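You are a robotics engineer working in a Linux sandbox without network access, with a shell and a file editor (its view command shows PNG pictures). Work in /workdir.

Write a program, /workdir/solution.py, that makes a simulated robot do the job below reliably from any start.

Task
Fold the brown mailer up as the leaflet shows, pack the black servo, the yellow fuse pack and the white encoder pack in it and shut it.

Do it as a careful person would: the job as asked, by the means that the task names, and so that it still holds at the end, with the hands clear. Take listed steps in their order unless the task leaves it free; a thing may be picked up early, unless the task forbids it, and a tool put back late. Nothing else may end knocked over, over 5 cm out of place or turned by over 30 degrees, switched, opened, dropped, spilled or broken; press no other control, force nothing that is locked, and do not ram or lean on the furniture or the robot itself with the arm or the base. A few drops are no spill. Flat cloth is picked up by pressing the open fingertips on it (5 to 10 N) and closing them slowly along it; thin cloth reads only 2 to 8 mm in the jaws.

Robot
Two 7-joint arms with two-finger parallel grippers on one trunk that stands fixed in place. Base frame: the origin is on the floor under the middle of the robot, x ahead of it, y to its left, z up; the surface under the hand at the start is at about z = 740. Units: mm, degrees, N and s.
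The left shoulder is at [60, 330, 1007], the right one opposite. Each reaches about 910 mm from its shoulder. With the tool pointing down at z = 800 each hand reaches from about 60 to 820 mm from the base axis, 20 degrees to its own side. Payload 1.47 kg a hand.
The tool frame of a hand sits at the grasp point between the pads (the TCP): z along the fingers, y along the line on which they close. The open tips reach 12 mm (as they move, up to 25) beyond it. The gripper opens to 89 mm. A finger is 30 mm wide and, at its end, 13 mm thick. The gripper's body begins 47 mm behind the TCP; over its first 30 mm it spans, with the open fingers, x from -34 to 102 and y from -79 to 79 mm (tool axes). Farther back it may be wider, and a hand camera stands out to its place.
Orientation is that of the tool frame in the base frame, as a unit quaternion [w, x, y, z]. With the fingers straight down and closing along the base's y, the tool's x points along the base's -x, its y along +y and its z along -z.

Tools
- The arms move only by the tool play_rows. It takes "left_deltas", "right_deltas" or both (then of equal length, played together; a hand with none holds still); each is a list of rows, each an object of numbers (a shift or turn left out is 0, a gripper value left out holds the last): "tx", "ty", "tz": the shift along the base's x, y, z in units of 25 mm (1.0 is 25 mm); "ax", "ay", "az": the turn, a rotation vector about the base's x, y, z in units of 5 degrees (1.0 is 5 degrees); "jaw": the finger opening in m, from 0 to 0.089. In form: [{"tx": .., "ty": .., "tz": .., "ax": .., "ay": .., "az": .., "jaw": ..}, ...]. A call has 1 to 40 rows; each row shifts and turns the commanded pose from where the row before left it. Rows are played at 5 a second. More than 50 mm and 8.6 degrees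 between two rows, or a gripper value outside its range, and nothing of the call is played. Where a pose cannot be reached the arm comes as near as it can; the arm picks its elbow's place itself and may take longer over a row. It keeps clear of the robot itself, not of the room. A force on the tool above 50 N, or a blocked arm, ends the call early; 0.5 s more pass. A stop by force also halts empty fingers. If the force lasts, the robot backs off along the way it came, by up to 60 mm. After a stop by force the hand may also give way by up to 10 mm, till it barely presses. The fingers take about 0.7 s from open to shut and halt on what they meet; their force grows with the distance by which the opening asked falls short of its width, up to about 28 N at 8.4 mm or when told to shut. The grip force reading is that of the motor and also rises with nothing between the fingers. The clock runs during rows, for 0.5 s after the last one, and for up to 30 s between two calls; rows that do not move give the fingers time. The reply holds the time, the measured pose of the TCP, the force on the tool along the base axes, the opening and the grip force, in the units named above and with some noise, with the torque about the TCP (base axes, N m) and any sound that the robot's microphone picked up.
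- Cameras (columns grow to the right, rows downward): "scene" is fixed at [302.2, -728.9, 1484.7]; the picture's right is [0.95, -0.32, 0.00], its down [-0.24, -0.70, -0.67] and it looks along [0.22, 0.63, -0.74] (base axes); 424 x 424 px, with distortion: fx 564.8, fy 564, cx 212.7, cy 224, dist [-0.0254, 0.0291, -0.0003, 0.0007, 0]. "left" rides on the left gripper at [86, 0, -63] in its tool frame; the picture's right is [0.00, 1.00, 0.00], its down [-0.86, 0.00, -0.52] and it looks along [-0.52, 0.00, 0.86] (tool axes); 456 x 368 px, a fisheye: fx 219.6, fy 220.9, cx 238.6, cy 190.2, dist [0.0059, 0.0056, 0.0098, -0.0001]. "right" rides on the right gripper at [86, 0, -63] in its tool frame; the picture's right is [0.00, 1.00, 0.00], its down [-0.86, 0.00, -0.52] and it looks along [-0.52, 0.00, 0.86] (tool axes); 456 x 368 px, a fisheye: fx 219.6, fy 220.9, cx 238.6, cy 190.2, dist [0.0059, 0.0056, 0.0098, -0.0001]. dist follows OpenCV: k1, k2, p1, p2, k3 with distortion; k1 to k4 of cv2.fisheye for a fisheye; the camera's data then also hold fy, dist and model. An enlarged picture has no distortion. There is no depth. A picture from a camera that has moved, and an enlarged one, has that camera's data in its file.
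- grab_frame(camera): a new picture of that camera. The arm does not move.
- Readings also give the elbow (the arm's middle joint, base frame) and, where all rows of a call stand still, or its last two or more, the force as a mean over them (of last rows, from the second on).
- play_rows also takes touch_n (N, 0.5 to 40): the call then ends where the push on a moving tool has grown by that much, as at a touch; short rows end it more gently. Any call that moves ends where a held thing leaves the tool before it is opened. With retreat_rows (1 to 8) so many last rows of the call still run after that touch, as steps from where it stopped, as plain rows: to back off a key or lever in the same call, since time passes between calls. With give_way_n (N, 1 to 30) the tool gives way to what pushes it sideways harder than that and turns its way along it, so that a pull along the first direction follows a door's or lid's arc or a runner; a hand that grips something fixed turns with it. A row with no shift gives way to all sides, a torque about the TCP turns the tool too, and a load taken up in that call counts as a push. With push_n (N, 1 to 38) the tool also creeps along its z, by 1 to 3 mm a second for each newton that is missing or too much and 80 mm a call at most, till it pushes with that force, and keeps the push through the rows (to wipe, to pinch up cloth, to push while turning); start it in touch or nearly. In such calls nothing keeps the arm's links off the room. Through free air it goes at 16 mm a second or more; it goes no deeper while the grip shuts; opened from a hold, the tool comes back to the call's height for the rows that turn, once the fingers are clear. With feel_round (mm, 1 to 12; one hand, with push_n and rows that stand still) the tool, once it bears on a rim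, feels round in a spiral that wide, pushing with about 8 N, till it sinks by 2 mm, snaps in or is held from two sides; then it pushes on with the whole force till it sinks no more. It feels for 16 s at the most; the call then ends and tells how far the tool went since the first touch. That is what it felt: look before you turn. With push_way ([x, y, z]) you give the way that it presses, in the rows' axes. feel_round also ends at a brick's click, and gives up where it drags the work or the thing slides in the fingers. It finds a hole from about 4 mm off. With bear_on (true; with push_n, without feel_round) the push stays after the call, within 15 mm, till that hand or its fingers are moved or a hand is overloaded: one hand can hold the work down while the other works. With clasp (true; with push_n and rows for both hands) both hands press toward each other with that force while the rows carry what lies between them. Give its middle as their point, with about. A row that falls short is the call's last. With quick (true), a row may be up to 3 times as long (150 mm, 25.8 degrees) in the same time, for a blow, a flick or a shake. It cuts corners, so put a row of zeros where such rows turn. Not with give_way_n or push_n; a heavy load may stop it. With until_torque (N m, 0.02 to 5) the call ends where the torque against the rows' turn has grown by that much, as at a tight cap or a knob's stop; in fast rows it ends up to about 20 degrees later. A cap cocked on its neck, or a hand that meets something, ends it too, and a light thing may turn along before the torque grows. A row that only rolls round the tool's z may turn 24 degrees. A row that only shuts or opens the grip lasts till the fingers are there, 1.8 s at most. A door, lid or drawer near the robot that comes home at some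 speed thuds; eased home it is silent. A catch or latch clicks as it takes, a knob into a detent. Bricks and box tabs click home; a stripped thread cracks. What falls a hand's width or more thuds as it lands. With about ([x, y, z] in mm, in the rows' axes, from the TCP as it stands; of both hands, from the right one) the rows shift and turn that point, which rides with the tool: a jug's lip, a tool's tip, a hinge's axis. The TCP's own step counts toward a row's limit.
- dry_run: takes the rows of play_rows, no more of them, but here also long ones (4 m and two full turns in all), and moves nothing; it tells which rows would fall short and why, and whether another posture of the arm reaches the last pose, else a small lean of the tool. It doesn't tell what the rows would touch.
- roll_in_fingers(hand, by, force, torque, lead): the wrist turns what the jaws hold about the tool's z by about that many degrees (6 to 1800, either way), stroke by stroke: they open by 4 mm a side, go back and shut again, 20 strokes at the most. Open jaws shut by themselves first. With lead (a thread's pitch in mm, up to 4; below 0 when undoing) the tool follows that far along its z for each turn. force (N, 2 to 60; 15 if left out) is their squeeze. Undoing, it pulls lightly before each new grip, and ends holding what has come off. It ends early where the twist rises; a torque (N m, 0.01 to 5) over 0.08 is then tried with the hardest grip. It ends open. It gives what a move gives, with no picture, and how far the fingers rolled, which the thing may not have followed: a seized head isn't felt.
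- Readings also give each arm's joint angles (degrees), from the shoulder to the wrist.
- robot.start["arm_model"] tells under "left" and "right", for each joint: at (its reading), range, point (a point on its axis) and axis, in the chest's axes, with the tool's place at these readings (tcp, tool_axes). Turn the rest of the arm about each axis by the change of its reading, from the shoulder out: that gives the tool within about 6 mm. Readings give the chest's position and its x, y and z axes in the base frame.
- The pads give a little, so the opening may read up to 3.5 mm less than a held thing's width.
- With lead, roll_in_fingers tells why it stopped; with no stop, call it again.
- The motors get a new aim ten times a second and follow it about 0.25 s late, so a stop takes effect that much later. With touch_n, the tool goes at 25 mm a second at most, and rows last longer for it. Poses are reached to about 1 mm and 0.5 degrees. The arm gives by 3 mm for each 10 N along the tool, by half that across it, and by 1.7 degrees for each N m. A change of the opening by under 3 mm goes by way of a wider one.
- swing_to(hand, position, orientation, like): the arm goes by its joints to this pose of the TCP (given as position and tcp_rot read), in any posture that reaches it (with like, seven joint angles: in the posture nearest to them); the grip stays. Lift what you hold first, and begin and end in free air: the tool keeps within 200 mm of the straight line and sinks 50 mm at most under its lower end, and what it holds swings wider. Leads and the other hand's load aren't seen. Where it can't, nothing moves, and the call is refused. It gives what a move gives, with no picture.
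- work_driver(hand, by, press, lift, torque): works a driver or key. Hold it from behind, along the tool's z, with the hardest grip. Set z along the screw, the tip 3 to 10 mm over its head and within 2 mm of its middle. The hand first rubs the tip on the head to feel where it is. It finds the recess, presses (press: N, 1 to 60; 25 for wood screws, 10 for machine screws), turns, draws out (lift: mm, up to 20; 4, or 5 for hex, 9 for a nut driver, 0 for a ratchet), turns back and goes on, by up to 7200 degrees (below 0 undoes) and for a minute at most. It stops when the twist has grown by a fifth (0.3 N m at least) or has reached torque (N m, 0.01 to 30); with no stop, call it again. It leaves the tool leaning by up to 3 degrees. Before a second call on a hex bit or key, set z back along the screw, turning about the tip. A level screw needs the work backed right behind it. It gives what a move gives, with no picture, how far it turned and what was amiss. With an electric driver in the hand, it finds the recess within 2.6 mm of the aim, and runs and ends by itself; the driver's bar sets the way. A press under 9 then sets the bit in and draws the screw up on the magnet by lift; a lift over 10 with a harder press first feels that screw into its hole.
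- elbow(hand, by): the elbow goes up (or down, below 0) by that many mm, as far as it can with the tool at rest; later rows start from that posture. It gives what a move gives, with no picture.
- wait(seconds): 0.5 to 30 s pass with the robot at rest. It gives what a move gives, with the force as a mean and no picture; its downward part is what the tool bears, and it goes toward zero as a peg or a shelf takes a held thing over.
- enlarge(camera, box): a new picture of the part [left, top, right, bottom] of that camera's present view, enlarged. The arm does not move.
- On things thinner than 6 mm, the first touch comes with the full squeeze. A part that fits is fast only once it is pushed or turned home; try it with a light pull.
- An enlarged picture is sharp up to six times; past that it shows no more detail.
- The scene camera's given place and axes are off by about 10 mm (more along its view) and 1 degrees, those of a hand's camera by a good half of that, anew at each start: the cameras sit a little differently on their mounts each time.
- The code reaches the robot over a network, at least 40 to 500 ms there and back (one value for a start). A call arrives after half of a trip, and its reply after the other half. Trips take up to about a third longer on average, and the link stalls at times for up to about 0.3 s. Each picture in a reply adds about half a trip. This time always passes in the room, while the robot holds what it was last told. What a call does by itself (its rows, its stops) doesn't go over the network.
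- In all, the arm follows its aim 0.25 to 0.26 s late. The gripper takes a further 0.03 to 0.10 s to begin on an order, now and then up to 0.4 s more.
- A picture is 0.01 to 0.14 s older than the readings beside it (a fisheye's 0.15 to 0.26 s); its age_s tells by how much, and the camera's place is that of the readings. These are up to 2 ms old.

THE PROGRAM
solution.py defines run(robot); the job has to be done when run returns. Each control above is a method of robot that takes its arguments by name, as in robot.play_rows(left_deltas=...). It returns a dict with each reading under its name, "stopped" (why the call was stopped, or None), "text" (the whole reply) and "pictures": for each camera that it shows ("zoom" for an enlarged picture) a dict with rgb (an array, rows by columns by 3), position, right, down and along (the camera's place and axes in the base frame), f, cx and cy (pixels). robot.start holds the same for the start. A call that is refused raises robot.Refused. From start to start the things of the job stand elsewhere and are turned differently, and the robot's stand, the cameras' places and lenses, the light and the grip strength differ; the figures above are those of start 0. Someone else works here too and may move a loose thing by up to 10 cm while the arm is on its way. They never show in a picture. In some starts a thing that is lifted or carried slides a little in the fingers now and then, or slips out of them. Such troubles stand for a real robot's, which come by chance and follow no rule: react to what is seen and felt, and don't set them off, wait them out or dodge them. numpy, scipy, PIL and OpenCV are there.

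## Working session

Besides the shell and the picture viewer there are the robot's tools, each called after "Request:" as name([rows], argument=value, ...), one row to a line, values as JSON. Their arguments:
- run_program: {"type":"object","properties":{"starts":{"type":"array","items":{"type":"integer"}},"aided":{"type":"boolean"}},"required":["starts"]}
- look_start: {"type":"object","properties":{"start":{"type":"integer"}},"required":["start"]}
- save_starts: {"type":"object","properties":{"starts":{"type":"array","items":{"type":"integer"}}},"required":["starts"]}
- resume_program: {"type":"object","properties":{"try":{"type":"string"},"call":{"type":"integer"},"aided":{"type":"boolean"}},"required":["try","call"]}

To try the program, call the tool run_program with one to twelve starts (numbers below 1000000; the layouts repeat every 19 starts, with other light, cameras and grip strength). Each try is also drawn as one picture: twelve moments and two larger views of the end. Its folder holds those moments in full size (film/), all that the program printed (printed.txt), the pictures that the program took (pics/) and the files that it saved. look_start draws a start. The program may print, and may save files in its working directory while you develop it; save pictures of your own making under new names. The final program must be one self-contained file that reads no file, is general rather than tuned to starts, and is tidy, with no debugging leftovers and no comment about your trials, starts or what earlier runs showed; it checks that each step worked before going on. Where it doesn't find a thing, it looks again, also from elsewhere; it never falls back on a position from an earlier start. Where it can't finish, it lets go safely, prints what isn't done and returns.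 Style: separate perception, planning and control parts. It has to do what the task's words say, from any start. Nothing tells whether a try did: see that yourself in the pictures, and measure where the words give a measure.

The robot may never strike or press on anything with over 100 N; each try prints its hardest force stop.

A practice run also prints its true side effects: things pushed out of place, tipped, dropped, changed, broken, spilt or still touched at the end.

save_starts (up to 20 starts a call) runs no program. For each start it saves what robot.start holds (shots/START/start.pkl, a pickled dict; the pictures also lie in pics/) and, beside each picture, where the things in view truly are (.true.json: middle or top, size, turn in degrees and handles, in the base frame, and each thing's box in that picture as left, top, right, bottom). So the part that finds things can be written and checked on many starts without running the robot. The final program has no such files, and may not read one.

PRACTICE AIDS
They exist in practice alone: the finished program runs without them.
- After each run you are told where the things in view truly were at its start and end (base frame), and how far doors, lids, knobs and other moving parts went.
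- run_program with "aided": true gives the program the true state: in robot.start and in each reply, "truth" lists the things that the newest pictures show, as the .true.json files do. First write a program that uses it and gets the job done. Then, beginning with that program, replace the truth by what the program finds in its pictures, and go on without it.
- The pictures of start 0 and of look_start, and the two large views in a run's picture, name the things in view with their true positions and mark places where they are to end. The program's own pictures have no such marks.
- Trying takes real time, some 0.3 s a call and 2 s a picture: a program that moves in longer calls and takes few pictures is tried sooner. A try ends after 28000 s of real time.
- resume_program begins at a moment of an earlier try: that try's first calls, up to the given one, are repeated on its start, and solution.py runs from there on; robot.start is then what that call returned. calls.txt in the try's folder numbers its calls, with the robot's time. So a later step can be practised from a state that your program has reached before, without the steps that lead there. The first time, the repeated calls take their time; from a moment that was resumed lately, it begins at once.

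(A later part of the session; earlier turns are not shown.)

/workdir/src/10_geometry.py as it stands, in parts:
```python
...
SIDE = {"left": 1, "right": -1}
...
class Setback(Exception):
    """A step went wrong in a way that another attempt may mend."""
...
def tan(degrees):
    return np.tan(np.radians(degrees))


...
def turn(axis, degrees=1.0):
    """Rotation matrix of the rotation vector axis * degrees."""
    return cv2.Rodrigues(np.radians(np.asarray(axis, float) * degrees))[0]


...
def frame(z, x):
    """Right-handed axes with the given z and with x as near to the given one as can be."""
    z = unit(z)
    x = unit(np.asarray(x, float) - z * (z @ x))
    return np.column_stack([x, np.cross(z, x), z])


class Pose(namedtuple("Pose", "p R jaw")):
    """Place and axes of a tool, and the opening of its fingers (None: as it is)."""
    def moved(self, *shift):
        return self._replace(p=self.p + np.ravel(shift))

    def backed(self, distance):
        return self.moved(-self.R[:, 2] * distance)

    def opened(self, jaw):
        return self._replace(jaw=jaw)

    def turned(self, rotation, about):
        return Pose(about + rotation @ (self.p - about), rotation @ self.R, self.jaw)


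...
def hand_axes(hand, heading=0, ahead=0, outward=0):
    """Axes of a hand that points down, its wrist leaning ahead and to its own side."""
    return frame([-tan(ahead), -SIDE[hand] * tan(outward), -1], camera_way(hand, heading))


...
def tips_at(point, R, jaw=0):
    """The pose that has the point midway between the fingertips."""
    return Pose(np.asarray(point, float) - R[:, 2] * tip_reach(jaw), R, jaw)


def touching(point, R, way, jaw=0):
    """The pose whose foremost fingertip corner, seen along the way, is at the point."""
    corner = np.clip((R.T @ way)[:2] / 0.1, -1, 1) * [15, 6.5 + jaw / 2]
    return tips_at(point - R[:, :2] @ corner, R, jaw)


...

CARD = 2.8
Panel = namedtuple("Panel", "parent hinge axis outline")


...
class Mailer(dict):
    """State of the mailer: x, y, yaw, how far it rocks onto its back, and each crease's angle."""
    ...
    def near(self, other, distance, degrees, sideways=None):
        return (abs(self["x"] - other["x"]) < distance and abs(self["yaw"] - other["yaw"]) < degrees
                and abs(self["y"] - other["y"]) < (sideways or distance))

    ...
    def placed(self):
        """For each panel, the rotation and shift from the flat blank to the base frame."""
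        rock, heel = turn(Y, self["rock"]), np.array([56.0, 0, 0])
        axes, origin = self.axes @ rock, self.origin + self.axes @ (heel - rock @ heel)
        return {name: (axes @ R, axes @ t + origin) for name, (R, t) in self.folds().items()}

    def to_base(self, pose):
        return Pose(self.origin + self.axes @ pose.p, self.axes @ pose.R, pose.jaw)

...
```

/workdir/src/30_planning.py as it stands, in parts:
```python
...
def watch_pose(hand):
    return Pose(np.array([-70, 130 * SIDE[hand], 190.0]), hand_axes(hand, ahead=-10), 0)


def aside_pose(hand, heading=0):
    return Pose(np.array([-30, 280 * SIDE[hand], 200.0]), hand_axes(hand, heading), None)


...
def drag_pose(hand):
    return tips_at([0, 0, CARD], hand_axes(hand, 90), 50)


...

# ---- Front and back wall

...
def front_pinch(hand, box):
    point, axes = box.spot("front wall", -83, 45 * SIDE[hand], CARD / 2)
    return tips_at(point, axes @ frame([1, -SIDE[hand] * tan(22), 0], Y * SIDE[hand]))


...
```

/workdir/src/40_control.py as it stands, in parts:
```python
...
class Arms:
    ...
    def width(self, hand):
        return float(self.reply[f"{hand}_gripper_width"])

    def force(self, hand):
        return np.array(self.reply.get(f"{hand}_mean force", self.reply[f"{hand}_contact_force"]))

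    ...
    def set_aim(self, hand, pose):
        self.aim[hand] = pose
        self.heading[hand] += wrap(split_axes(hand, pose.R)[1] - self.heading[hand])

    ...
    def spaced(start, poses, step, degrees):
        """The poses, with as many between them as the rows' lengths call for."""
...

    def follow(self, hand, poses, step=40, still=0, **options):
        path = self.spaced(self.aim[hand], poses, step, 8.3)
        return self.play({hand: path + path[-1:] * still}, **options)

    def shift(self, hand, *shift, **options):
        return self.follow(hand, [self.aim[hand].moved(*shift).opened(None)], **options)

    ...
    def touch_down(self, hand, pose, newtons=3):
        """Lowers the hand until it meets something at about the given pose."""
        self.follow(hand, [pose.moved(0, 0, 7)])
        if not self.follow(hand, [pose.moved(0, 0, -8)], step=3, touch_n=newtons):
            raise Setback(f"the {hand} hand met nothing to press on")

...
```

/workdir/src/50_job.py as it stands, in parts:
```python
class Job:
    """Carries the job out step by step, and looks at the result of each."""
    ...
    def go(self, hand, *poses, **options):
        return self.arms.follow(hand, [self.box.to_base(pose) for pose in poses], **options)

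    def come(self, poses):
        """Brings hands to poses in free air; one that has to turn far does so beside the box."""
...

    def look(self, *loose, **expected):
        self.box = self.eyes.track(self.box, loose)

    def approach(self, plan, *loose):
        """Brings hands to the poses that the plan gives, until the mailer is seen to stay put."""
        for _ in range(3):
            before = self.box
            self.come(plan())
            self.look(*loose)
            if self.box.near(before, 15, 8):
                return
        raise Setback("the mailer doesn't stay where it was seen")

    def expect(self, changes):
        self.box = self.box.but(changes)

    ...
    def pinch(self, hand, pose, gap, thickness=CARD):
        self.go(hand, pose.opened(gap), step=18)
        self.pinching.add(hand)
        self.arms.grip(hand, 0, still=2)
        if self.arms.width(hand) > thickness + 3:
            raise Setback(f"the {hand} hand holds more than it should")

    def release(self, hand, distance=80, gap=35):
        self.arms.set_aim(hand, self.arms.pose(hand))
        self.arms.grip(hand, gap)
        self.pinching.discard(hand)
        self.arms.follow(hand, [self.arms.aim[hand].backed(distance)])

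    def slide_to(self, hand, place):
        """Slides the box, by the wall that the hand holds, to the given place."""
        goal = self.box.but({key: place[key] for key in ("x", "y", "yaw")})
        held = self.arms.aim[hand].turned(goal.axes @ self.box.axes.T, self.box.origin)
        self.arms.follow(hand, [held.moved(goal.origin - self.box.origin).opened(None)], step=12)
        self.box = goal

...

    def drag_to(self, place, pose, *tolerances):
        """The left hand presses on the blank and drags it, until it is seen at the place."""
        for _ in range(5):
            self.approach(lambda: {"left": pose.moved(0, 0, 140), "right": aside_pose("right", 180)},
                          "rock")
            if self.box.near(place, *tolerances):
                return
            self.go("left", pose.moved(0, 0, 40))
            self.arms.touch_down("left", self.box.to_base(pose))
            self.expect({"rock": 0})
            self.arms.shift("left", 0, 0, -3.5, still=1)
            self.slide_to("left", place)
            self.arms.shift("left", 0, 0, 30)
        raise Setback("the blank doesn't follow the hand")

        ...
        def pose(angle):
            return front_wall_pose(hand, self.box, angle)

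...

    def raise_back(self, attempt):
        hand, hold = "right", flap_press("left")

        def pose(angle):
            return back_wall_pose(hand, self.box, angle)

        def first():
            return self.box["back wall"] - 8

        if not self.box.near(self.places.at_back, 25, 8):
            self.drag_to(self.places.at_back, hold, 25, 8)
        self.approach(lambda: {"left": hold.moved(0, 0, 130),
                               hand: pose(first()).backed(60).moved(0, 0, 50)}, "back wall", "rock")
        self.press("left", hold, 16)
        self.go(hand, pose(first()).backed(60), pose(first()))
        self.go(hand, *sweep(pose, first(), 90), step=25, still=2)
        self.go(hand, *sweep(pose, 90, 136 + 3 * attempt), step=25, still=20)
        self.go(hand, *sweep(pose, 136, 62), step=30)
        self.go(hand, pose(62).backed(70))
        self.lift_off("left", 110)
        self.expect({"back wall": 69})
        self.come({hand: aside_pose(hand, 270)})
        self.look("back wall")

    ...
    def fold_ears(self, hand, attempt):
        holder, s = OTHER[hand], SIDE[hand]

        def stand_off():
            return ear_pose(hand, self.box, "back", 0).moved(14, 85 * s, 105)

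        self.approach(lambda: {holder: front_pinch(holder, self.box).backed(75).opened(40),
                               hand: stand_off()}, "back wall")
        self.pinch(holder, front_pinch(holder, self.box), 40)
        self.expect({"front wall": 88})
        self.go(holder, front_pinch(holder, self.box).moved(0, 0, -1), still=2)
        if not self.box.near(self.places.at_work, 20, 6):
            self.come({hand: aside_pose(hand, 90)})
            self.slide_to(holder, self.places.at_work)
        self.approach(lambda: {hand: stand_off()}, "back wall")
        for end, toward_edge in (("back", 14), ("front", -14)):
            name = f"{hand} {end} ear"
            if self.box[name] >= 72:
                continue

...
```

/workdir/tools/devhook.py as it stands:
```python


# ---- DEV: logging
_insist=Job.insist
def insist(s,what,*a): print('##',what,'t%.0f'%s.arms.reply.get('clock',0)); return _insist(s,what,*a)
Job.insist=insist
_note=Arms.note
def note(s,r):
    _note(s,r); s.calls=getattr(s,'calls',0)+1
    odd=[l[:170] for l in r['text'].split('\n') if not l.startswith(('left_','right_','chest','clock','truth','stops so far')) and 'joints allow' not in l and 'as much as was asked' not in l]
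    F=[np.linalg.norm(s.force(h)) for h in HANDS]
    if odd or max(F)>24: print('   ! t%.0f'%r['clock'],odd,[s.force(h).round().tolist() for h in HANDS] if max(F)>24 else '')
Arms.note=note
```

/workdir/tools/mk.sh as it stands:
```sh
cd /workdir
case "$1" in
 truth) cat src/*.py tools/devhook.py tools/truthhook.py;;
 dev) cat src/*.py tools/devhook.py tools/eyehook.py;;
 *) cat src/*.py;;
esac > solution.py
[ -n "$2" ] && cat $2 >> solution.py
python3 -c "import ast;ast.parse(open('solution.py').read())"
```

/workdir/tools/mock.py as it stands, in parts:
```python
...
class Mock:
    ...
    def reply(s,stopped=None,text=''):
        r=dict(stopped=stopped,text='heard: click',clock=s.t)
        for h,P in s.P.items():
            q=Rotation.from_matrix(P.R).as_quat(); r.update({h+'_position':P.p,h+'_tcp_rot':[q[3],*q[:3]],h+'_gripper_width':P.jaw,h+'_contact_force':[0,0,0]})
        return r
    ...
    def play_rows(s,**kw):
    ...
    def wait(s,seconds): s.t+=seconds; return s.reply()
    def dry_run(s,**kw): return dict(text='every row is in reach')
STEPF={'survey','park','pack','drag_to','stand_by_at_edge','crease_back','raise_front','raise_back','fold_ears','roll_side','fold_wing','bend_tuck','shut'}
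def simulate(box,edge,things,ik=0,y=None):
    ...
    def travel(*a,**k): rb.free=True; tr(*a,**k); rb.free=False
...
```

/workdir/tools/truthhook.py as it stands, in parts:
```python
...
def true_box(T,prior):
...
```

```bash
cd /workdir && sed -E 's/ (Rbe|Lbe|Rfe|Lfe|Row|Low)=90//g' runs/048_start0/printed.txt | cut -c1-210 | head -120; ls runs/048_start0 | head -5; du -sh runs/048_start0
```

```text
## find the mailer and the things t0
start (356.0,-133.6,0.4) 
## make room for the blank t9
    black servo [473.0, 146.0, 750.0] -175.0 0 
    black servo [473.0, 146.0, 750.0] -175.0 0 
    black servo [561.0, 280.0, 750.0] -161.0 0 
    yellow fuse pack [428.0, 229.0, 748.0] -87.0 0 
    yellow fuse pack [428.0, 229.0, 748.0] -87.0 0 
    yellow fuse pack [459.0, 320.0, 748.0] 110.0 0 
    white encoder pack [274.0, -335.0, 749.0] 87.0 0 
    white encoder pack [274.0, -335.0, 749.0] 87.0 0 
    white encoder pack [560.0, -340.0, 749.0] -111.0 0 
## crease the back wall t97
  v12 t102 (355.9,-133.5,0.4) 
  v13 t113 (343.7,-105.6,-0.4) 
  v14 t115 (343.8,-105.5,-0.4) 
  v15 t124 (337.4,-93.9,-0.9) 
  v16 t134 (332.7,-87.6,-1.0) 
  v17 t143 (330.6,-85.1,-0.9) 
Setback while trying to crease the back wall: the blank doesn't follow the hand
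  v18 t165 (329.3,-82.8,-0.8) 
  v19 t194 (329.6,-82.7,-0.7) bw=33 Row=1 fw=1 r=34 Low=1
## raise the front wall t194
  v20 t197 (329.1,-82.5,-0.8) bw=33 Row=1 fw=1 r=34 Low=1
   ! t230 ['stopped in row 3 (right hand): the held thing left the tool; the commanded pose is now the measured one'] 
  v21 t232 (331.6,-82.2,-1.0) bw=31 fw=85 Rfe=-11 Lfe=-11
## raise the back wall t232
  v22 t243 (331.3,-82.1,-1.1) bw=31 fw=85 Rfe=-11 Lfe=-11
  v23 t255 (352.2,-36.5,-8.0) bw=31 fw=85 Rfe=-11 r=1 Lfe=-11
  v24 t258 (352.0,-36.5,-8.0) bw=31 fw=85 Rfe=-11 Lfe=-11
   ! t266 ['stopped in row 1 (left hand): the held thing left the tool; the commanded pose is now the measured one'] 
  v25 t269 (371.9,-27.7,-6.2) bw=31 fw=85 Rfe=-11 Lfe=-11
  v26 t271 (371.8,-27.8,-6.2) bw=29 fw=85 Rfe=-11 Lfe=-11
  v27 t280 (383.3,-23.7,-5.1) bw=29 fw=85 Rfe=-11 Lfe=-11
  v28 t282 (383.3,-23.7,-5.2) bw=29 fw=85 Rfe=-11 Lfe=-11
  v29 t288 (383.7,-23.9,-5.0) bw=29 fw=85 lid=-1 Rfe=-11 Lfe=-11
   ! t317 ['stopped in row 2 (left hand): the held thing left the tool; the commanded pose is now the measured one'] 
  v30 t321 (382.7,-23.7,-5.3) bw=71 fw=85 lid=1 Rfe=-11 Lbe=-1 Lfe=-11
## fold the right ears in t321
  v31 t328 (382.8,-23.7,-5.3) bw=71 fw=85 lid=1 Rfe=-11 Lbe=-1 Lfe=-11
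  v32 t340 (469.5,-19.9,-0.1) bw=67 fw=88 lid=1 Rfe=-11 Lbe=-1 Lfe=-11
  v33 t379 (468.7,-19.6,-0.2) bw=61 Rbe=92 fw=86 lid=1 Rfe=92 Lbe=-1 Lfe=-10
## fold the left ears in t379
  v34 t387 (468.6,-19.6,-0.3) bw=61 Rbe=92 fw=86 lid=1 Rfe=94 Lbe=-1 Lfe=-10
  v35 t394 (469.9,-19.4,-0.4) bw=62 Rbe=92 fw=88 lid=1 Rfe=94 Lbe=-1 Lfe=-10
  v36 t434 (470.3,-19.5,-0.4) bw=62 Rbe=92 fw=86 lid=1 Rfe=94 Lbe=92 Lfe=92
## roll the left side in t434
  v37 t442 (470.0,-19.6,-0.2) bw=58 Rbe=92 fw=86 Rfe=94 Lbe=92 Lfe=94
  v38 t450 (466.3,-19.2,-0.2) bw=86 Rbe=92 fw=86 lid=3 Rfe=94 Lbe=92 Lfe=94
   ! t483 ['heard: click, click'] 
  v39 t489 (466.7,-20.3,-0.3) bw=86 Rbe=91 Liw=95 fw=86 lid=1 Rfe=94 Lwt=84
## roll the right side in t489
  v40 t495 (466.8,-20.5,-0.2) bw=86 Rbe=91 Rwt=1 Liw=95 fw=86 lid=1 Rfe=94 Lwt=84
  v41 t501 (462.9,-20.2,-0.3) bw=87 Rbe=91 Rwt=1 Liw=95 fw=86 lid=3 Rfe=94 Lwt=84
   ! t522 ['stopped in row 4 (right hand): the held thing left the tool; the commanded pose is now the measured one'] 
   ! t525 ['stopped in row 3 (right hand): the held thing left the tool; the commanded pose is now the measured one'] 
   ! t536 ['heard: click, click'] 
  v42 t542 (464.0,-19.1,0.1) bw=86 Rwt=82 Liw=95 fw=86 lid=1 Riw=97 Lwt=84
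## pack the black servo t542
    black servo [561.0, 280.0, 750.0] -161.0 0 
    black servo [561.0, 280.0, 750.0] -161.0 0 
   ! t558 ['stopped in row 3 (left hand): the held thing left the tool; the commanded pose is now the measured one'] 
Setback while trying to pack the black servo: stopped in row 3 (left hand): the held thing left the tool; the commanded pose is now the measured one
    black servo [562.0, 282.0, 750.0] -159.0 0 
    black servo [562.0, 282.0, 750.0] -159.0 0 
  v47 t588 (464.1,-18.9,-0.1) bw=86 Rwt=82 Liw=95 fw=86 lid=1 Riw=97 Lwt=84
   packed black servo [  2. -38.  13.] 179.0 0
## pack the yellow fuse pack t588
    yellow fuse pack [459.0, 320.0, 748.0] 110.0 0 
    yellow fuse pack [459.0, 320.0, 748.0] 110.0 0 
  v50 t613 (464.6,-19.8,-0.1) bw=86 Rwt=82 Liw=95 fw=86 lid=1 Riw=97 Lwt=84
   packed yellow fuse pack [27. 30. 11.] 89.0 0
## pack the white encoder pack t613
    white encoder pack [560.0, -340.0, 749.0] -111.0 0 
    white encoder pack [560.0, -340.0, 749.0] -111.0 0 
  v53 t638 (465.0,-19.5,-0.2) bw=86 Rwt=82 Liw=95 fw=86 lid=1 Riw=97 Lwt=84
   packed white encoder pack [-22.  25.  12.] -90.0 0
## fold the left lid wing in t638
  v54 t644 (465.2,-19.5,-0.2) bw=86 Rwt=82 Liw=95 fw=86 lid=1 Riw=97 r=-1 Lwt=84
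  v55 t649 (465.6,-19.4,-0.4) bw=87 Rwt=82 Liw=95 fw=86 Riw=97 Lwt=84
  v56 t666 (465.6,-18.9,-0.2) bw=87 Rwt=82 Liw=95 fw=86 Riw=97 Lwt=85 Llidg=94
## fold the right lid wing in t666
  v57 t669 (465.7,-18.9,-0.3) bw=87 Rwt=82 Liw=95 fw=86 Riw=97 Lwt=85 Llidg=94
  v58 t673 (464.2,-19.0,-0.0) bw=87 Rwt=82 Liw=95 fw=86 Riw=97 Lwt=85 Llidg=94
  v59 t692 (464.0,-18.8,-0.3) bw=87 Rwt=82 Liw=95 fw=86 Rlidg=94 Riw=97 Lwt=85 Llidg=94
## bend the tuck flap t692
  v60 t698 (464.0,-18.9,0.0) bw=87 Rwt=82 Liw=95 fw=86 Rlidg=94 Riw=97 Lwt=85 Llidg=94
  v61 t703 (465.1,-20.0,0.1) bw=87 Rwt=82 Liw=96 fw=86 Rlidg=94 Riw=97 Lwt=85 Llidg=94
  v62 t723 (464.7,-20.0,-0.1) bw=83 Rwt=82 Liw=96 fw=86 lid=1 Rlidg=91 Riw=97 Lwt=84 Llidg=94 tuck=48
## shut the lid t723
  v63 t726 (464.8,-20.0,-0.0) bw=83 Rwt=82 Liw=95 fw=86 lid=1 Rlidg=91 Riw=97 Lwt=84 Llidg=94 tuck=48
  v64 t754 (460.9,-19.2,-0.2) bw=83 Rwt=82 Liw=95 fw=86 lid=94 Rlidg=91 Riw=97 Lwt=84 Llidg=94 tuck=88
The mailer is folded, packed and shut.
calls.txt
film
film.png
pics
printed.txt
47M	runs/048_start0
```

View /workdir/runs/048_start0/film.png

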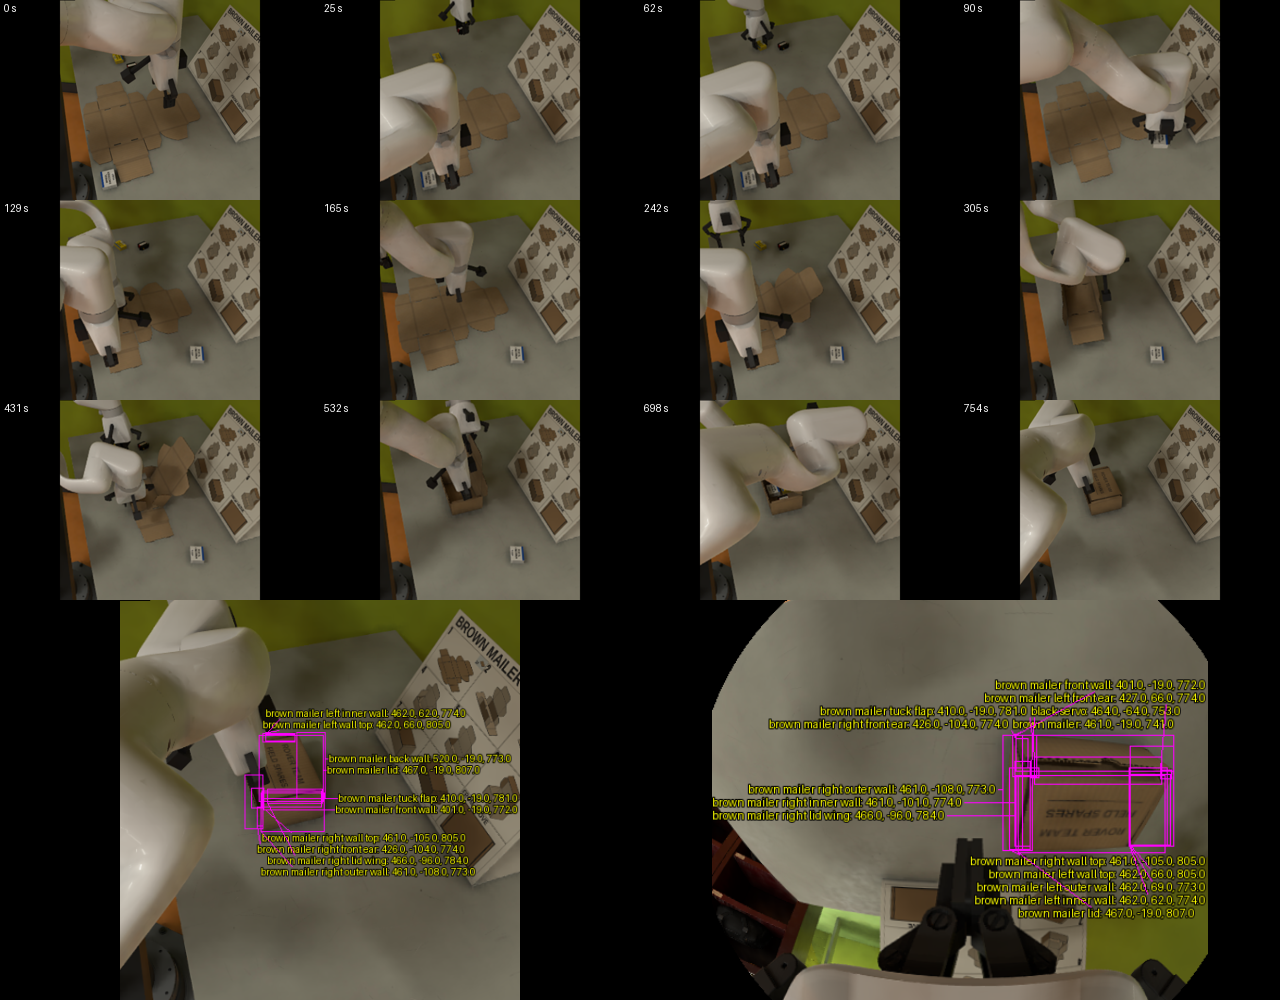

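```bash
cd /workdir && cat > tmp/e.py <<'E'

def run(robot):
    import time
    j=Job(robot); A=j.arms; t0=time.time()
    def tb(): return true_box({t['name']:t for t in A.reply['truth']},Mailer())
    j.box=tb(); h='left'
    A.travel({'right':[Pose(np.array([350,-400,1000.]),hand_axes('right'),89)],h:[j.box.to_base(drag_pose(h).moved(0,0,140))]}); A.note(robot.grab_frame(camera=h)) if 0 else robot.grab_frame(camera=h); A.wait(0.5)
    sg=1
    for tag,w,depth,step,ahead,out,way in (('base',50,3.5,12,0,0,Y),('basex',50,3.5,12,0,0,X),('light',50,1,12,0,0,Y),('deep',50,7,12,0,0,Y),('shut',0,3.5,12,0,0,Y),('shutx',0,3.5,12,0,0,X),('wide',85,3.5,12,0,0,Y),('slow',50,3.5,3,0,0,Y),('fast',50,3.5,31,0,0,Y),('push',50,0,6,0,0,Y),('lean',50,3.5,12,0,20,Y),('leanx',0,3.5,12,20,0,X)):
        j.box=b0=tb(); P=touching([0,0,CARD],hand_axes(h,90,ahead,out),-Z,w)
        j.go(h,P.moved(0,0,14),still=2); A.touch_down(h,j.box.to_base(P)); z0=A.pose(h).p[2]
        A.shift(h,0,0,-depth,still=1); F0=A.force(h); p0=A.pose(h).p
        sg=-sg; d=way*30*sg
        if tag=='push':
            A.note(robot.play_rows(left_deltas=[{}]*6+[dict(ty=d[1]/25/5)]*5+[{}]*2,push_n=14,push_way=[0,0,-1])); A.set_aim(h,A.pose(h))
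        else: A.shift(h,*d,step=step)
        b=tb(); print(tag,'F',F0,A.force(h),'hand',(A.pose(h).p-p0).round(1),'box',(b.origin-b0.origin)[:2].round(1),'w',A.width(h))
        A.shift(h,0,0,15)
    print(time.time()-t0,A.reply['clock'])
E
sh tools/mk.sh truth tmp/e.py
```

```text
(no output)
```

Request:
run_program(starts=[0,13,1], aided=true)

```text
start 0: the program ran to its end; ended at 106 s after 77 calls; force stops 0; side effects: none; picture: runs/049_start0/film.png
truly, at the start (base frame, mm): brown mailer middle [356.0, -134.0, 741.0], turned -90.0 degrees; black servo middle [473.0, 146.0, 750.0], turned -175.0 degrees; brown mailer inside top [360.0, -134.0, 743.0], turned -90.0 degrees; yellow fuse pack middle [428.0, 229.0, 748.0], turned -87.0 degrees; white encoder pack middle [274.0, -335.0, 749.0], turned 87.0 degrees; brown mailer right back ear middle [444.0, -243.0, 741.0], turned to 0.0 degrees (shut 90.0, open 0.0); brown mailer right lid wing middle [532.0, -233.0, 741.0], turned to 0.0 degrees (shut 90.0, open 0.0); brown mailer back wall middle [444.0, -133.0, 741.0], turned to -0.0 degrees (shut 90.0, open 0.0); brown mailer right outer wall middle [357.0, -254.0, 741.0], turned to -0.0 degrees (shut 90.0, open 0.0); brown mailer right wall top middle [357.0, -289.0, 741.0], turned to 0.0 degrees (shut 90.0, open 0.0); brown mailer lid middle [530.0, -132.0, 741.0], turned to -0.0 degrees (shut 90.0, open 0.0); brown mailer right inner wall middle [358.0, -323.0, 741.0], turned to 0.0 degrees (shut 90.0, open 0.0); brown mailer left inner wall middle [354.0, 55.0, 741.0], turned to 0.0 degrees (shut 90.0, open 0.0); brown mailer left wall top middle [355.0, 21.0, 741.0], turned to 0.0 degrees (shut 90.0, open 0.0); brown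 mailer tuck flap middle [613.0, -132.0, 741.0], turned to -0.0 degrees (shut 90.0, open 0.0); brown mailer left back ear middle [442.0, -23.0, 741.0], turned to 0.0 degrees (shut 90.0, open 0.0)
truly, at the end (base frame, mm): brown mailer middle [405.0, -171.0, 742.0], turned -89.0 degrees; black servo middle [473.0, 146.0, 750.0], turned -175.0 degrees; brown mailer inside top [409.0, -171.0, 743.0], turned -89.0 degrees; yellow fuse pack middle [428.0, 229.0, 748.0], turned -87.0 degrees; white encoder pack middle [272.0, -341.0, 749.0], turned 83.0 degrees; brown mailer back wall middle [493.0, -169.0, 741.0], turned to -0.0 degrees (shut 90.0, open 0.0); brown mailer front wall middle [317.0, -173.0, 742.0], turned to 0.1 degrees (shut 90.0, open 0.0); brown mailer left outer wall middle [402.0, -51.0, 742.0], turned to 0.0 degrees (shut 90.0, open 0.0); brown mailer right outer wall middle [408.0, -291.0, 742.0], turned to 0.0 degrees (shut 90.0, open 0.0); brown mailer left back ear middle [489.0, -59.0, 742.0], turned to 0.4 degrees (shut 90.0, open 0.0); brown mailer right back ear middle [494.0, -279.0, 742.0], turned to 0.0 degrees (shut 90.0, open 0.0); brown mailer left front ear middle [315.0, -63.0, 742.0], turned to 0.0 degrees (shut 90.0, open 0.0); brown mailer right front ear middle [321.0, -283.0, 742.0], turned to 0.4 degrees (shut 90.0, open 0.0); brown mailer left wall top middle [401.0, -16.0, 742.0], turned to 0.0 degrees (shut 90.0, open 0.0); brown mailer right wall top middle [409.0, -326.0, 742.0], turned to 0.0 degrees (shut 90.0, open 0.0); brown mailer lid middle [579.0, -167.0, 742.0], turned to 0.0 degrees (shut 90.0, open 0.0)
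truly, parts that move: brown mailer right back ear turns from 90 (shut) to 0 (open) degrees: 0 at the start, 0 to 0 on the way, 0 at the end; brown mailer right lid wing turns from 90 (shut) to 0 (open) degrees: 0 at the start, 0 to 0 on the way, 0 at the end; brown mailer back wall turns from 90 (shut) to 0 (open) degrees: -0 at the start, -0 to -0 on the way, -0 at the end; brown mailer right outer wall turns from 90 (shut) to 0 (open) degrees: -0 at the start, -0 to -0 on the way, 0 at the end; brown mailer right wall top turns from 90 (shut) to 0 (open) degrees: 0 at the start, 0 to 0 on the way, 0 at the end; brown mailer lid turns from 90 (shut) to 0 (open) degrees: -0 at the start, -0 to -0 on the way, 0 at the end; brown mailer right inner wall turns from 90 (shut) to 0 (open) degrees: 0 at the start, 0 to 0 on the way, 0 at the end; brown mailer left inner wall turns from 90 (shut) to 0 (open) degrees: 0 at the start, 0 to 0 on the way, 0 at the end
base F [-0.2  1.8  5.7] [0.5 1.9 6.3] hand [  0.  -29.6   0. ] box [  0.7 -21.9] w 50.5
basex F [-0.7  1.7  5.9] [-1.8 -0.6  6.1] hand [29.3 -1.6 -0.1] box [11.9 -1.7] w 50.6
light F [ 0.7 -0.3  2.1] [-0.9 -0.1  1.3] hand [ -0.1 -29.1  -0.2] box [-0.6 -6.5] w 49.7
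deep F [-0.7  3.4 10.5] [-0.7 -2.4  9.2] hand [-0.9 27.   0. ] box [ 0.7 19.7] w 50.5
shut F [-1.1  0.3  5.1] [-0.4  4.5  9.7] hand [  1.4 -29.4  -0.2] box [  1.1 -15. ] w 0.0
shutx F [-0.4  2.2  5.3] [-1.9  0.   7. ] hand [29.8 -0.1  0.1] box [14.6 -1.4] w 0.0
wide F [-0.3  1.6  6.2] [-0.7  2.9  6.9] hand [ -0.8 -29.2  -0.5] box [  0.7 -17.3] w 86.2
   ! t60 ['stopped in row 1 (left hand): the held thing left the tool; the commanded pose is now the measured one'] 
slow F [-0.7  1.5  4.6] [ 0.1 -2.8  7.4] hand [ 0.3 27.5  0.1] box [ 1.1 17.6] w 50.7
fast F [-1.2  1.2  4.3] [-1.3  0.7  4.2] hand [ -1.4 -30.    0.1] box [  0.3 -12.3] w 50.6
push F [-0.1  -0.16  0.33] [-0.74 -4.09 13.12] hand [ 1.  22.8 -1.6] box [ 1.9 16.9] w 52.0
   ! t88 ['stopped in row 1 (left hand): the held thing left the tool; the commanded pose is now the measured one'] 
lean F [-1.1  1.3  4.4] [-0.1  3.   6. ] hand [  0.3 -28.7   0. ] box [  0.8 -18.2] w 49.9
leanx F [-0.2  1.8  4.6] [-2.6 -0.4  6.3] hand [27.7 -1.1 -0.3] box [17.  -1.5] w 0.0
180.92713260650635 105.6

start 13: the program crashed; ended at 76 s after 58 calls; force stops 1, the hardest at 50 N; side effects: mailer is still touched; picture: runs/049_start13/film.png
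truly, at the start (base frame, mm): brown mailer middle [391.0, 11.0, 741.0], turned -100.0 degrees; black servo middle [578.0, 263.0, 750.0], turned -94.0 degrees; brown mailer inside top [395.0, 10.0, 743.0], turned -100.0 degrees; yellow fuse pack middle [431.0, 362.0, 748.0], turned 58.0 degrees; white encoder pack middle [469.0, -353.0, 749.0], turned 88.0 degrees; brown mailer right back ear middle [457.0, -113.0, 741.0], turned to 0.0 degrees (shut 90.0, open 0.0); brown mailer right outer wall middle [370.0, -107.0, 741.0], turned to -0.0 degrees (shut 90.0, open 0.0); brown mailer right lid wing middle [545.0, -119.0, 741.0], turned to 0.0 degrees (shut 90.0, open 0.0); brown mailer right wall top middle [363.0, -141.0, 741.0], turned to 0.0 degrees (shut 90.0, open 0.0); brown mailer back wall middle [478.0, -5.0, 741.0], turned to -0.0 degrees (shut 90.0, open 0.0); brown mailer right inner wall middle [357.0, -175.0, 741.0], turned to 0.0 degrees (shut 90.0, open 0.0); brown mailer lid middle [563.0, -20.0, 741.0], turned to -0.0 degrees (shut 90.0, open 0.0); brown mailer left inner wall middle [425.0, 197.0, 741.0], turned to 0.0 degrees (shut 90.0, open 0.0); brown mailer right front ear middle [286.0, -82.0, 741.0], turned to -0.0 degrees (shut 90.0, open 0.0); brown mailer left wall top middle [419.0, 163.0, 741.0], turned to 0.0 degrees (shut 90.0, open 0.0); brown mailer left outer wall middle [412.0, 129.0, 741.0], turned to -0.0 degrees (shut 90.0, open 0.0)
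truly, at the end (base frame, mm): brown mailer middle [426.0, -23.0, 741.0], turned -98.0 degrees; black servo middle [578.0, 263.0, 750.0], turned -94.0 degrees; brown mailer inside top [430.0, -24.0, 743.0], turned -98.0 degrees; yellow fuse pack middle [431.0, 362.0, 748.0], turned 58.0 degrees; white encoder pack middle [469.0, -353.0, 749.0], turned 88.0 degrees; brown mailer back wall middle [513.0, -36.0, 742.0], turned to 0.0 degrees (shut 90.0, open 0.0); brown mailer front wall middle [339.0, -11.0, 742.0], turned to 0.1 degrees (shut 90.0, open 0.0); brown mailer right outer wall middle [410.0, -142.0, 742.0], turned to 0.0 degrees (shut 90.0, open 0.0); brown mailer left outer wall middle [443.0, 95.0, 742.0], turned to 0.0 degrees (shut 90.0, open 0.0); brown mailer right back ear middle [497.0, -144.0, 742.0], turned to 0.0 degrees (shut 90.0, open 0.0); brown mailer right front ear middle [325.0, -120.0, 742.0], turned to 0.0 degrees (shut 90.0, open 0.0); brown mailer left back ear middle [527.0, 74.0, 742.0], turned to 0.0 degrees (shut 90.0, open 0.0); brown mailer left front ear middle [355.0, 97.0, 742.0], turned to 0.0 degrees (shut 90.0, open 0.0); brown mailer right wall top middle [405.0, -177.0, 742.0], turned to 0.0 degrees (shut 90.0, open 0.0); brown mailer left wall top middle [448.0, 130.0, 742.0], turned to -0.0 degrees (shut 90.0, open 0.0); brown mailer lid middle [599.0, -47.0, 742.0], turned to -0.0 degrees (shut 90.0, open 0.0)
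truly, parts that move: brown mailer right back ear turns from 90 (shut) to 0 (open) degrees: 0 at the start, 0 to 0 on the way, 0 at the end; brown mailer right outer wall turns from 90 (shut) to 0 (open) degrees: -0 at the start, -0 to -0 on the way, 0 at the end; brown mailer right lid wing turns from 90 (shut) to 0 (open) degrees: 0 at the start, 0 to 0 on the way, 0 at the end; brown mailer right wall top turns from 90 (shut) to 0 (open) degrees: 0 at the start, 0 to 0 on the way, 0 at the end; brown mailer back wall turns from 90 (shut) to 0 (open) degrees: -0 at the start, -0 to -0 on the way, 0 at the end; brown mailer right inner wall turns from 90 (shut) to 0 (open) degrees: 0 at the start, 0 to 0 on the way, 0 at the end; brown mailer lid turns from 90 (shut) to 0 (open) degrees: -0 at the start, -0 to -0 on the way, -0 at the end; brown mailer left inner wall turns from 90 (shut) to 0 (open) degrees: 0 at the start, 0 to 0 on the way, 0 at the end
base F [-3.6  2.   8.4] [0.5 2.7 7.7] hand [  0.4 -30.4   0.2] box [  0.7 -23. ] w 50.5
basex F [-0.5  2.1  5.9] [-3.1 -0.1  7.5] hand [29.4 -0.8  0.1] box [12.4 -0.8] w 50.5
light F [0.1 0.5 2.9] [-0.1 -0.1  1.4] hand [  0.8 -30.5   0.2] box [ 0.9 -6.1] w 49.9
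   ! t35 ['stopped in row 3 (left hand): the held thing left the tool; the commanded pose is now the measured one'] 
deep F [-3.5  3.5 13.9] [-1.1 -2.3 12.3] hand [ 0.1 26.   0.3] box [ 2.5 22.3] w 50.8
shut F [-2.7  1.   8.9] [-0.7  3.   9. ] hand [ -0.3 -30.    0.1] box [  1.  -17.1] w 0.0
shutx F [-2.1  2.7  8.7] [-4.8 -0.4 11.1] hand [28.1 -0.6 -0.2] box [15.  -2.1] w 0.0
wide F [-1.6  1.1  6.9] [-0.2  3.4  7.7] hand [  0.5 -30.1  -0.1] box [  0.3 -20.8] w 86.2
   ! t60 ['stopped in row 1 (left hand): the held thing left the tool; the commanded pose is now the measured one'] 
slow F [-1.4  0.4  4.8] [-0.7 -3.4  6.5] hand [-0.6 28.8 -0.1] box [ 1.1 18.2] w 50.4
   ! t76 ['stopped in row 1 (left hand): the force on the tool passed its limit at 50 N (the readings are from after the stop); the commanded pose is now the measured one'] 
Traceback (most recent call last):
  File "solution.py", line 1326, in run
    else: A.shift(h,*d,step=step)
          ~~~~~~~^^^^^^^^^^^^^^^^
  File "solution.py", line 691, in shift
    return self.follow(hand, [self.aim[hand].moved(*shift).opened(None)], **options)
           ~~~~~~~~~~~^^^^^^^^^^^^^^^^^^^^^^^^^^^^^^^^^^^^^^^^^^^^^^^^^^^^^^^^^^^^^^
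  File "solution.py", line 688, in follow
    return self.play({hand: path + path[-1:] * still}, **options)
           ~~~~~~~~~^^^^^^^^^^^^^^^^^^^^^^^^^^^^^^^^^^^^^^^^^^^^^
  File "solution.py", line 679, in play
    raise Setback(stopped)
<run_path>.Setback: stopped in row 1 (left hand): the force on the tool passed its limit at 50 N (the readings are from after the stop); the commanded pose is now the measured one

start 1: the program ran to its end; ended at 99 s after 76 calls; force stops 0; side effects: none; picture: runs/049_start1/film.png
truly, at the start (base frame, mm): brown mailer middle [542.0, -58.0, 741.0], turned -60.0 degrees; black servo middle [568.0, 365.0, 750.0], turned -113.0 degrees; brown mailer inside top [546.0, -56.0, 743.0], turned -60.0 degrees; yellow fuse pack middle [611.0, 239.0, 748.0], turned 115.0 degrees; white encoder pack middle [464.0, -270.0, 749.0], turned -50.0 degrees; brown mailer front wall middle [467.0, -102.0, 741.0], turned to 0.0 degrees (shut 90.0, open 0.0); brown mailer right front ear middle [522.0, -196.0, 741.0], turned to -0.0 degrees (shut 90.0, open 0.0); brown mailer left front ear middle [412.0, -6.0, 741.0], turned to -0.0 degrees (shut 90.0, open 0.0); brown mailer right outer wall middle [602.0, -162.0, 741.0], turned to -0.0 degrees (shut 90.0, open 0.0); brown mailer right wall top middle [620.0, -192.0, 741.0], turned to 0.0 degrees (shut 90.0, open 0.0); brown mailer left outer wall middle [483.0, 46.0, 741.0], turned to -0.0 degrees (shut 90.0, open 0.0); brown mailer left inner wall middle [448.0, 106.0, 741.0], turned to 0.0 degrees (shut 90.0, open 0.0); brown mailer right inner wall middle [637.0, -222.0, 741.0], turned to 0.0 degrees (shut 90.0, open 0.0); brown mailer left wall top middle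 [465.0, 76.0, 741.0], turned to 0.0 degrees (shut 90.0, open 0.0); brown mailer back wall middle [619.0, -14.0, 741.0], turned to -0.0 degrees (shut 90.0, open 0.0); brown mailer right back ear middle [673.0, -110.0, 741.0], turned to 0.0 degrees (shut 90.0, open 0.0)
truly, at the end (base frame, mm): brown mailer middle [590.0, -101.0, 742.0], turned -59.0 degrees; black servo middle [568.0, 365.0, 750.0], turned -113.0 degrees; brown mailer inside top [593.0, -99.0, 743.0], turned -59.0 degrees; yellow fuse pack middle [611.0, 239.0, 748.0], turned 115.0 degrees; white encoder pack middle [464.0, -270.0, 749.0], turned -50.0 degrees; brown mailer back wall middle [665.0, -55.0, 741.0], turned to -0.0 degrees (shut 90.0, open 0.0); brown mailer front wall middle [514.0, -146.0, 742.0], turned to 0.1 degrees (shut 90.0, open 0.0); brown mailer right outer wall middle [652.0, -203.0, 742.0], turned to 0.0 degrees (shut 90.0, open 0.0); brown mailer left outer wall middle [528.0, 2.0, 742.0], turned to 0.0 degrees (shut 90.0, open 0.0); brown mailer right back ear middle [721.0, -150.0, 742.0], turned to 0.0 degrees (shut 90.0, open 0.0); brown mailer left back ear middle [607.0, 38.0, 742.0], turned to 0.2 degrees (shut 90.0, open 0.0); brown mailer right front ear middle [572.0, -240.0, 742.0], turned to 0.0 degrees (shut 90.0, open 0.0); brown mailer left front ear middle [459.0, -51.0, 742.0], turned to 0.0 degrees (shut 90.0, open 0.0); brown mailer right wall top middle [670.0, -233.0, 742.0], turned to 0.0 degrees (shut 90.0, open 0.0); brown mailer left wall top middle [510.0, 32.0, 742.0], turned to 0.0 degrees (shut 90.0, open 0.0); brown mailer lid middle [739.0, -10.0, 742.0], turned to 0.0 degrees (shut 90.0, open 0.0)
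truly, parts that move: brown mailer front wall turns from 90 (shut) to 0 (open) degrees: 0 at the start, 0 to 0.1 on the way, 0.1 at the end; brown mailer right front ear turns from 90 (shut) to 0 (open) degrees: -0 at the start, -0 to -0 on the way, 0 at the end; brown mailer left front ear turns from 90 (shut) to 0 (open) degrees: -0 at the start, -0 to -0 on the way, 0 at the end; brown mailer right outer wall turns from 90 (shut) to 0 (open) degrees: -0 at the start, -0 to 0.1 on the way, 0 at the end; brown mailer right wall top turns from 90 (shut) to 0 (open) degrees: 0 at the start, 0 to 0 on the way, 0 at the end; brown mailer left outer wall turns from 90 (shut) to 0 (open) degrees: -0 at the start, -0 to 0.2 on the way, 0 at the end; brown mailer left inner wall turns from 90 (shut) to 0 (open) degrees: 0 at the start, 0 to 0 on the way, 0 at the end; brown mailer right inner wall turns from 90 (shut) to 0 (open) degrees: 0 at the start, 0 to 0 on the way, 0 at the end
base F [-1.2  1.4  5.1] [-1.4  2.7  8.9] hand [  0.6 -29.8  -0.1] box [  4.2 -16.9] w 50.5
basex F [-1.1  2.   4.3] [-2.6  0.7  8.3] hand [29.2  1.2 -0.2] box [10.9 -1.8] w 50.3
light F [ 0.  -0.2  1.7] [0.3 2.3 4.5] hand [ -1.2 -29.4  -0.2] box [  1.4 -10.9] w 50.0
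deep F [-1.2  2.6  9.6] [ 0.6 -2.8  7.7] hand [-0.7 27.1 -0.2] box [-1.  16.3] w 50.6
shut F [-0.8  1.2  4.4] [0.1 2.5 6.1] hand [ -0.4 -30.6   0.1] box [  0.9 -15.2] w 0.0
shutx F [-2.3  1.3  4.7] [-2.1  1.   6.9] hand [30.5  0.4  0.2] box [14.2 -1. ] w 0.0
wide F [-1.6  1.8  3.6] [-0.3  2.4  6.2] hand [  0.1 -29.5  -0.2] box [  1.7 -16.9] w 85.8
slow F [-1.1  2.1  5.4] [ 0.  -2.9  6.7] hand [-0.3 27.7  0.1] box [ 0.7 16.7] w 50.9
fast F [0.2 0.5 2.8] [-2.7  1.3  6.8] hand [ -0.5 -29.2   0. ] box [  2.7 -12.6] w 50.6
push F [ 0.28 -0.16  0.24] [ 0.17 -5.25 14.33] hand [ 1.8 22.7 -0.7] box [ 0.8 14.5] w 51.2
   ! t80 ['stopped in row 1 (left hand): the held thing left the tool; the commanded pose is now the measured one'] 
lean F [0.  0.6 4.5] [-0.4  2.9  6.6] hand [  0.7 -29.    0. ] box [  3.9 -17.8] w 50.8
   ! t97 ['left hand out of reach, approached as far as the arm can: row 3 (row 3: the arm is stretched; short by 12.0 mm and 0.0 degrees)'] 
leanx F [-1.5 -1.1  3.2] [-2.9 -1.   4.9] hand [17.2  1.1  0. ] box [ 8.4 -0.8] w 0.1
174.05974698066711 98.5
```

```bash
cd /workdir && python3 - <<'E'
p='/workdir/src/50_job.py'; s=open(p).read()
a=s.index('    def drag_to'); b=s.index('    # ---- Front and back wall')
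s=s[:a]+'''    def drag_to_edge(self):
        """Drags the blank under the fingertips, which slip on it by a share learnt on the way."""
        hand, pose, place = "left", drag_pose("left"), self.places.at_edge
        share, start, stroke = 0.8, None, None
        for _ in range(7):
            self.approach(lambda: {hand: pose.moved(0, 0, 140), "right": aside_pose("right", 180)},
                          "rock", leeway=40)
            if self.box.near(place, 5, 3.5, sideways=15):
                return
            if start is not None and np.linalg.norm(stroke) > 15:
                share = np.clip((self.box.origin - start) @ stroke / (stroke @ stroke), 0.5, 1)
            start, stroke = self.box.origin, (place.origin - self.box.origin) / share
            self.expect({"rock": 0})
            middle = pose.moved(self.box.axes.T @ (start + stroke - place.origin) / -2)
            self.go(hand, middle.moved(0, 0, 40))
            self.arms.touch_down(hand, self.box.to_base(middle))
            self.arms.shift(hand, 0, 0, -9, step=5, still=1)
            twist = (place["yaw"] - self.box["yaw"]) / share ** 0.5
            pressed = self.arms.aim[hand].opened(None)
            self.arms.follow(hand, [pressed.turned(turn(Z, twist), start).moved(stroke)],
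                             step=9, degrees=3)
            self.arms.shift(hand, 0, 0, 40, step=20)
            self.expect(place)
        raise Setback("the blank doesn't follow the hand")

    def stand_by_at_edge(self, hold):
        """The blank overhangs, the right hand is over the place where it will hold it."""
        def overhangs():
            return self.box.near(self.places.at_edge, 7, 5, sideways=25)

        for _ in range(3):
            if not overhangs():
                self.drag_to_edge()
            self.come({"left": watch_pose("left").moved(-30, 20, -30)})
            self.approach(lambda: {"right": hold.moved(0, 0, 90)}, "rock")
            if overhangs():
                return
        raise Setback("the blank doesn't stay at the table's edge")

'''+s[b:]
s=s.replace('def approach(self, plan, *loose):','def approach(self, plan, *loose, leeway=15):').replace('self.box.near(before, 15, 8)','self.box.near(before, leeway, leeway / 2)')
s=s.replace('''        if not self.box.near(self.places.at_back, 25, 8):
            self.drag_to(self.places.at_back, hold, 25, 8)
''','''        if not self.box.near(self.places.at_back, 25, 8):
            self.approach(lambda: {"left": front_pinch("left", self.box).backed(75).opened(40),
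                                   hand: aside_pose(hand, 270)}, "rock")
            self.hold_front("left")
            self.slide_to("left", self.places.at_back)
            self.release("left")
''')
s=s.replace('''        self.pinch(holder, front_pinch(holder, self.box), 40)
        self.expect({"front wall": 88})
        self.go(holder, front_pinch(holder, self.box).moved(0, 0, -1), still=2)
''','''        self.hold_front(holder)
''').replace('''    def raise_back(self, attempt):''','''    def hold_front(self, hand):
        self.pinch(hand, front_pinch(hand, self.box), 40)
        self.expect({"front wall": 88, "rock": 0})
        self.go(hand, front_pinch(hand, self.box).moved(0, 0, -1), step=15, still=2)

    def raise_back(self, attempt):''').replace("def look(self, *loose, **expected)","def look(self, *loose)")
s=s.replace('[held.moved(goal.origin - self.box.origin).opened(None)], step=12)','[held.moved(goal.origin - self.box.origin).opened(None)],\n                         step=12, degrees=3)')
open(p,'w').write(s)
p='/workdir/src/40_control.py'; s=open(p).read()
s=s.replace('''step=40, still=0, **options):
        path = self.spaced(self.aim[hand], poses, step, 8.3)''','''step=40, degrees=8.3, still=0, **options):
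        path = self.spaced(self.aim[hand], poses, step, degrees)''')
open(p,'w').write(s)
p='/workdir/src/30_planning.py'; s=open(p).read()
s=s.replace("hand_axes(hand, 90), 50)","hand_axes(hand, 30), 50)")
s=s.replace('''    return tips_at(point, axes @ frame([1, -SIDE[hand] * tan(22), 0], Y * SIDE[hand]))''','''    pose = tips_at(point, axes @ frame([1, -SIDE[hand] * tan(22), 0], Y * SIDE[hand]))
    return pose.turned(turn(Y, box["rock"]), HEEL)''')
open(p,'w').write(s)
p='/workdir/src/10_geometry.py'; s=open(p).read()
s=s.replace('''        rock, heel = turn(Y, self["rock"]), np.array([56.0, 0, 0])
        axes, origin = self.axes @ rock, self.origin + self.axes @ (heel - rock @ heel)''','''        rock = turn(Y, self["rock"])
        axes, origin = self.axes @ rock, self.origin + self.axes @ (HEEL - rock @ HEEL)''').replace("CARD = 2.8\n","CARD = 2.8\nHEEL = np.array([56.0, 0, 0])\n")
open(p,'w').write(s)
p='/workdir/tools/mock.py'; s=open(p).read()
s=s.replace("'drag_to'","'drag_to_edge'"); open(p,'w').write(s)
p='/workdir/tools/devhook.py'; s=open(p).read()
s=s.replace("# ---- DEV: logging\n","""# ---- DEV: logging
import builtins
_log=open('log.txt','w')
def print(*a):
    builtins.print(*a,file=_log,flush=True)
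    if str(a[0]).startswith(('Setback','The ','Stopped')): builtins.print(str(a[0])[:170])
""")
s+='''_sd=Job.check_held
def ch(s,hand,name,grasp): print('    held',name,s.arms.width(hand),'lean',grasp.lean,'head %.0f'%s.arms.heading[hand]); _sd(s,hand,name,grasp)
Job.check_held=ch
'''
open(p,'w').write(s)
E
python3 tools/mock.py 0 1 2 3 5 8 11 18| grep -v "folded\|hands  *-16\|shut the lid  *r box\|l beam\|put " | cut -c1-150; sh tools/mk.sh truth
```

```text
== layout 1
edge 378 at [(476, 40), (476, 40), (470, 40)] t 492 calls 212 pics 78
  pack the yellow fuse pack    l box       -2  grasp = self.pick(hand, name, lambda thing: grasps(
== layout 2
edge 278 at [(376, -40), (458, 0), (470, 0)] t 513 calls 219 pics 80
  crease the back wall         hands       -1  self.approach(lambda: {hand: pose.moved(0, 0, 140), "right": aside_pos
== layout 3
edge 278 at [(376, -40), (458, -40), (470, -40)] t 514 calls 228 pics 83
== layout 5
edge 330 at [(428, -20), (470, -20), (470, -20)] t 533 calls 239 pics 86
== layout 8
edge 378 at [(476, -20), (476, -20), (470, -20)] t 502 calls 221 pics 81
== layout 11
edge 228 at [(326, -80), (408, 0), (470, 0)] t 571 calls 243 pics 86
== layout 18
edge 330 at [(428, -20), (470, -20), (470, -20)] t 560 calls 240 pics 86
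```

```bash
cd /workdir && python3 - <<'E'
p='/workdir/src/50_job.py'; s=open(p).read()
s=s.replace('''            self.approach(lambda: {hand: pose.moved(0, 0, 140), "right": aside_pose("right", 180)},
                          "rock", leeway=40)''','''            aside = aside_pose("right", 180).moved(0, min(0, place["y"] - self.box["y"]), 0)
            self.approach(lambda: {hand: pose.moved(0, 0, 140), "right": aside}, "rock", leeway=40)''')
open(p,'w').write(s)
E
python3 tools/mock.py 0 2 17 15 | grep -v "folded\|hands  *-16\|shut the lid  *r box\|l beam\|put " | cut -c1-150; sh tools/mk.sh truth
```

```text
== layout 2
edge 278 at [(376, -40), (458, 0), (470, 0)] t 513 calls 219 pics 80
== layout 17
edge 378 at [(476, -20), (476, -20), (470, -20)] t 527 calls 223 pics 81
== layout 15
edge 378 at [(476, -40), (476, -40), (470, -40)] t 510 calls 222 pics 81
```

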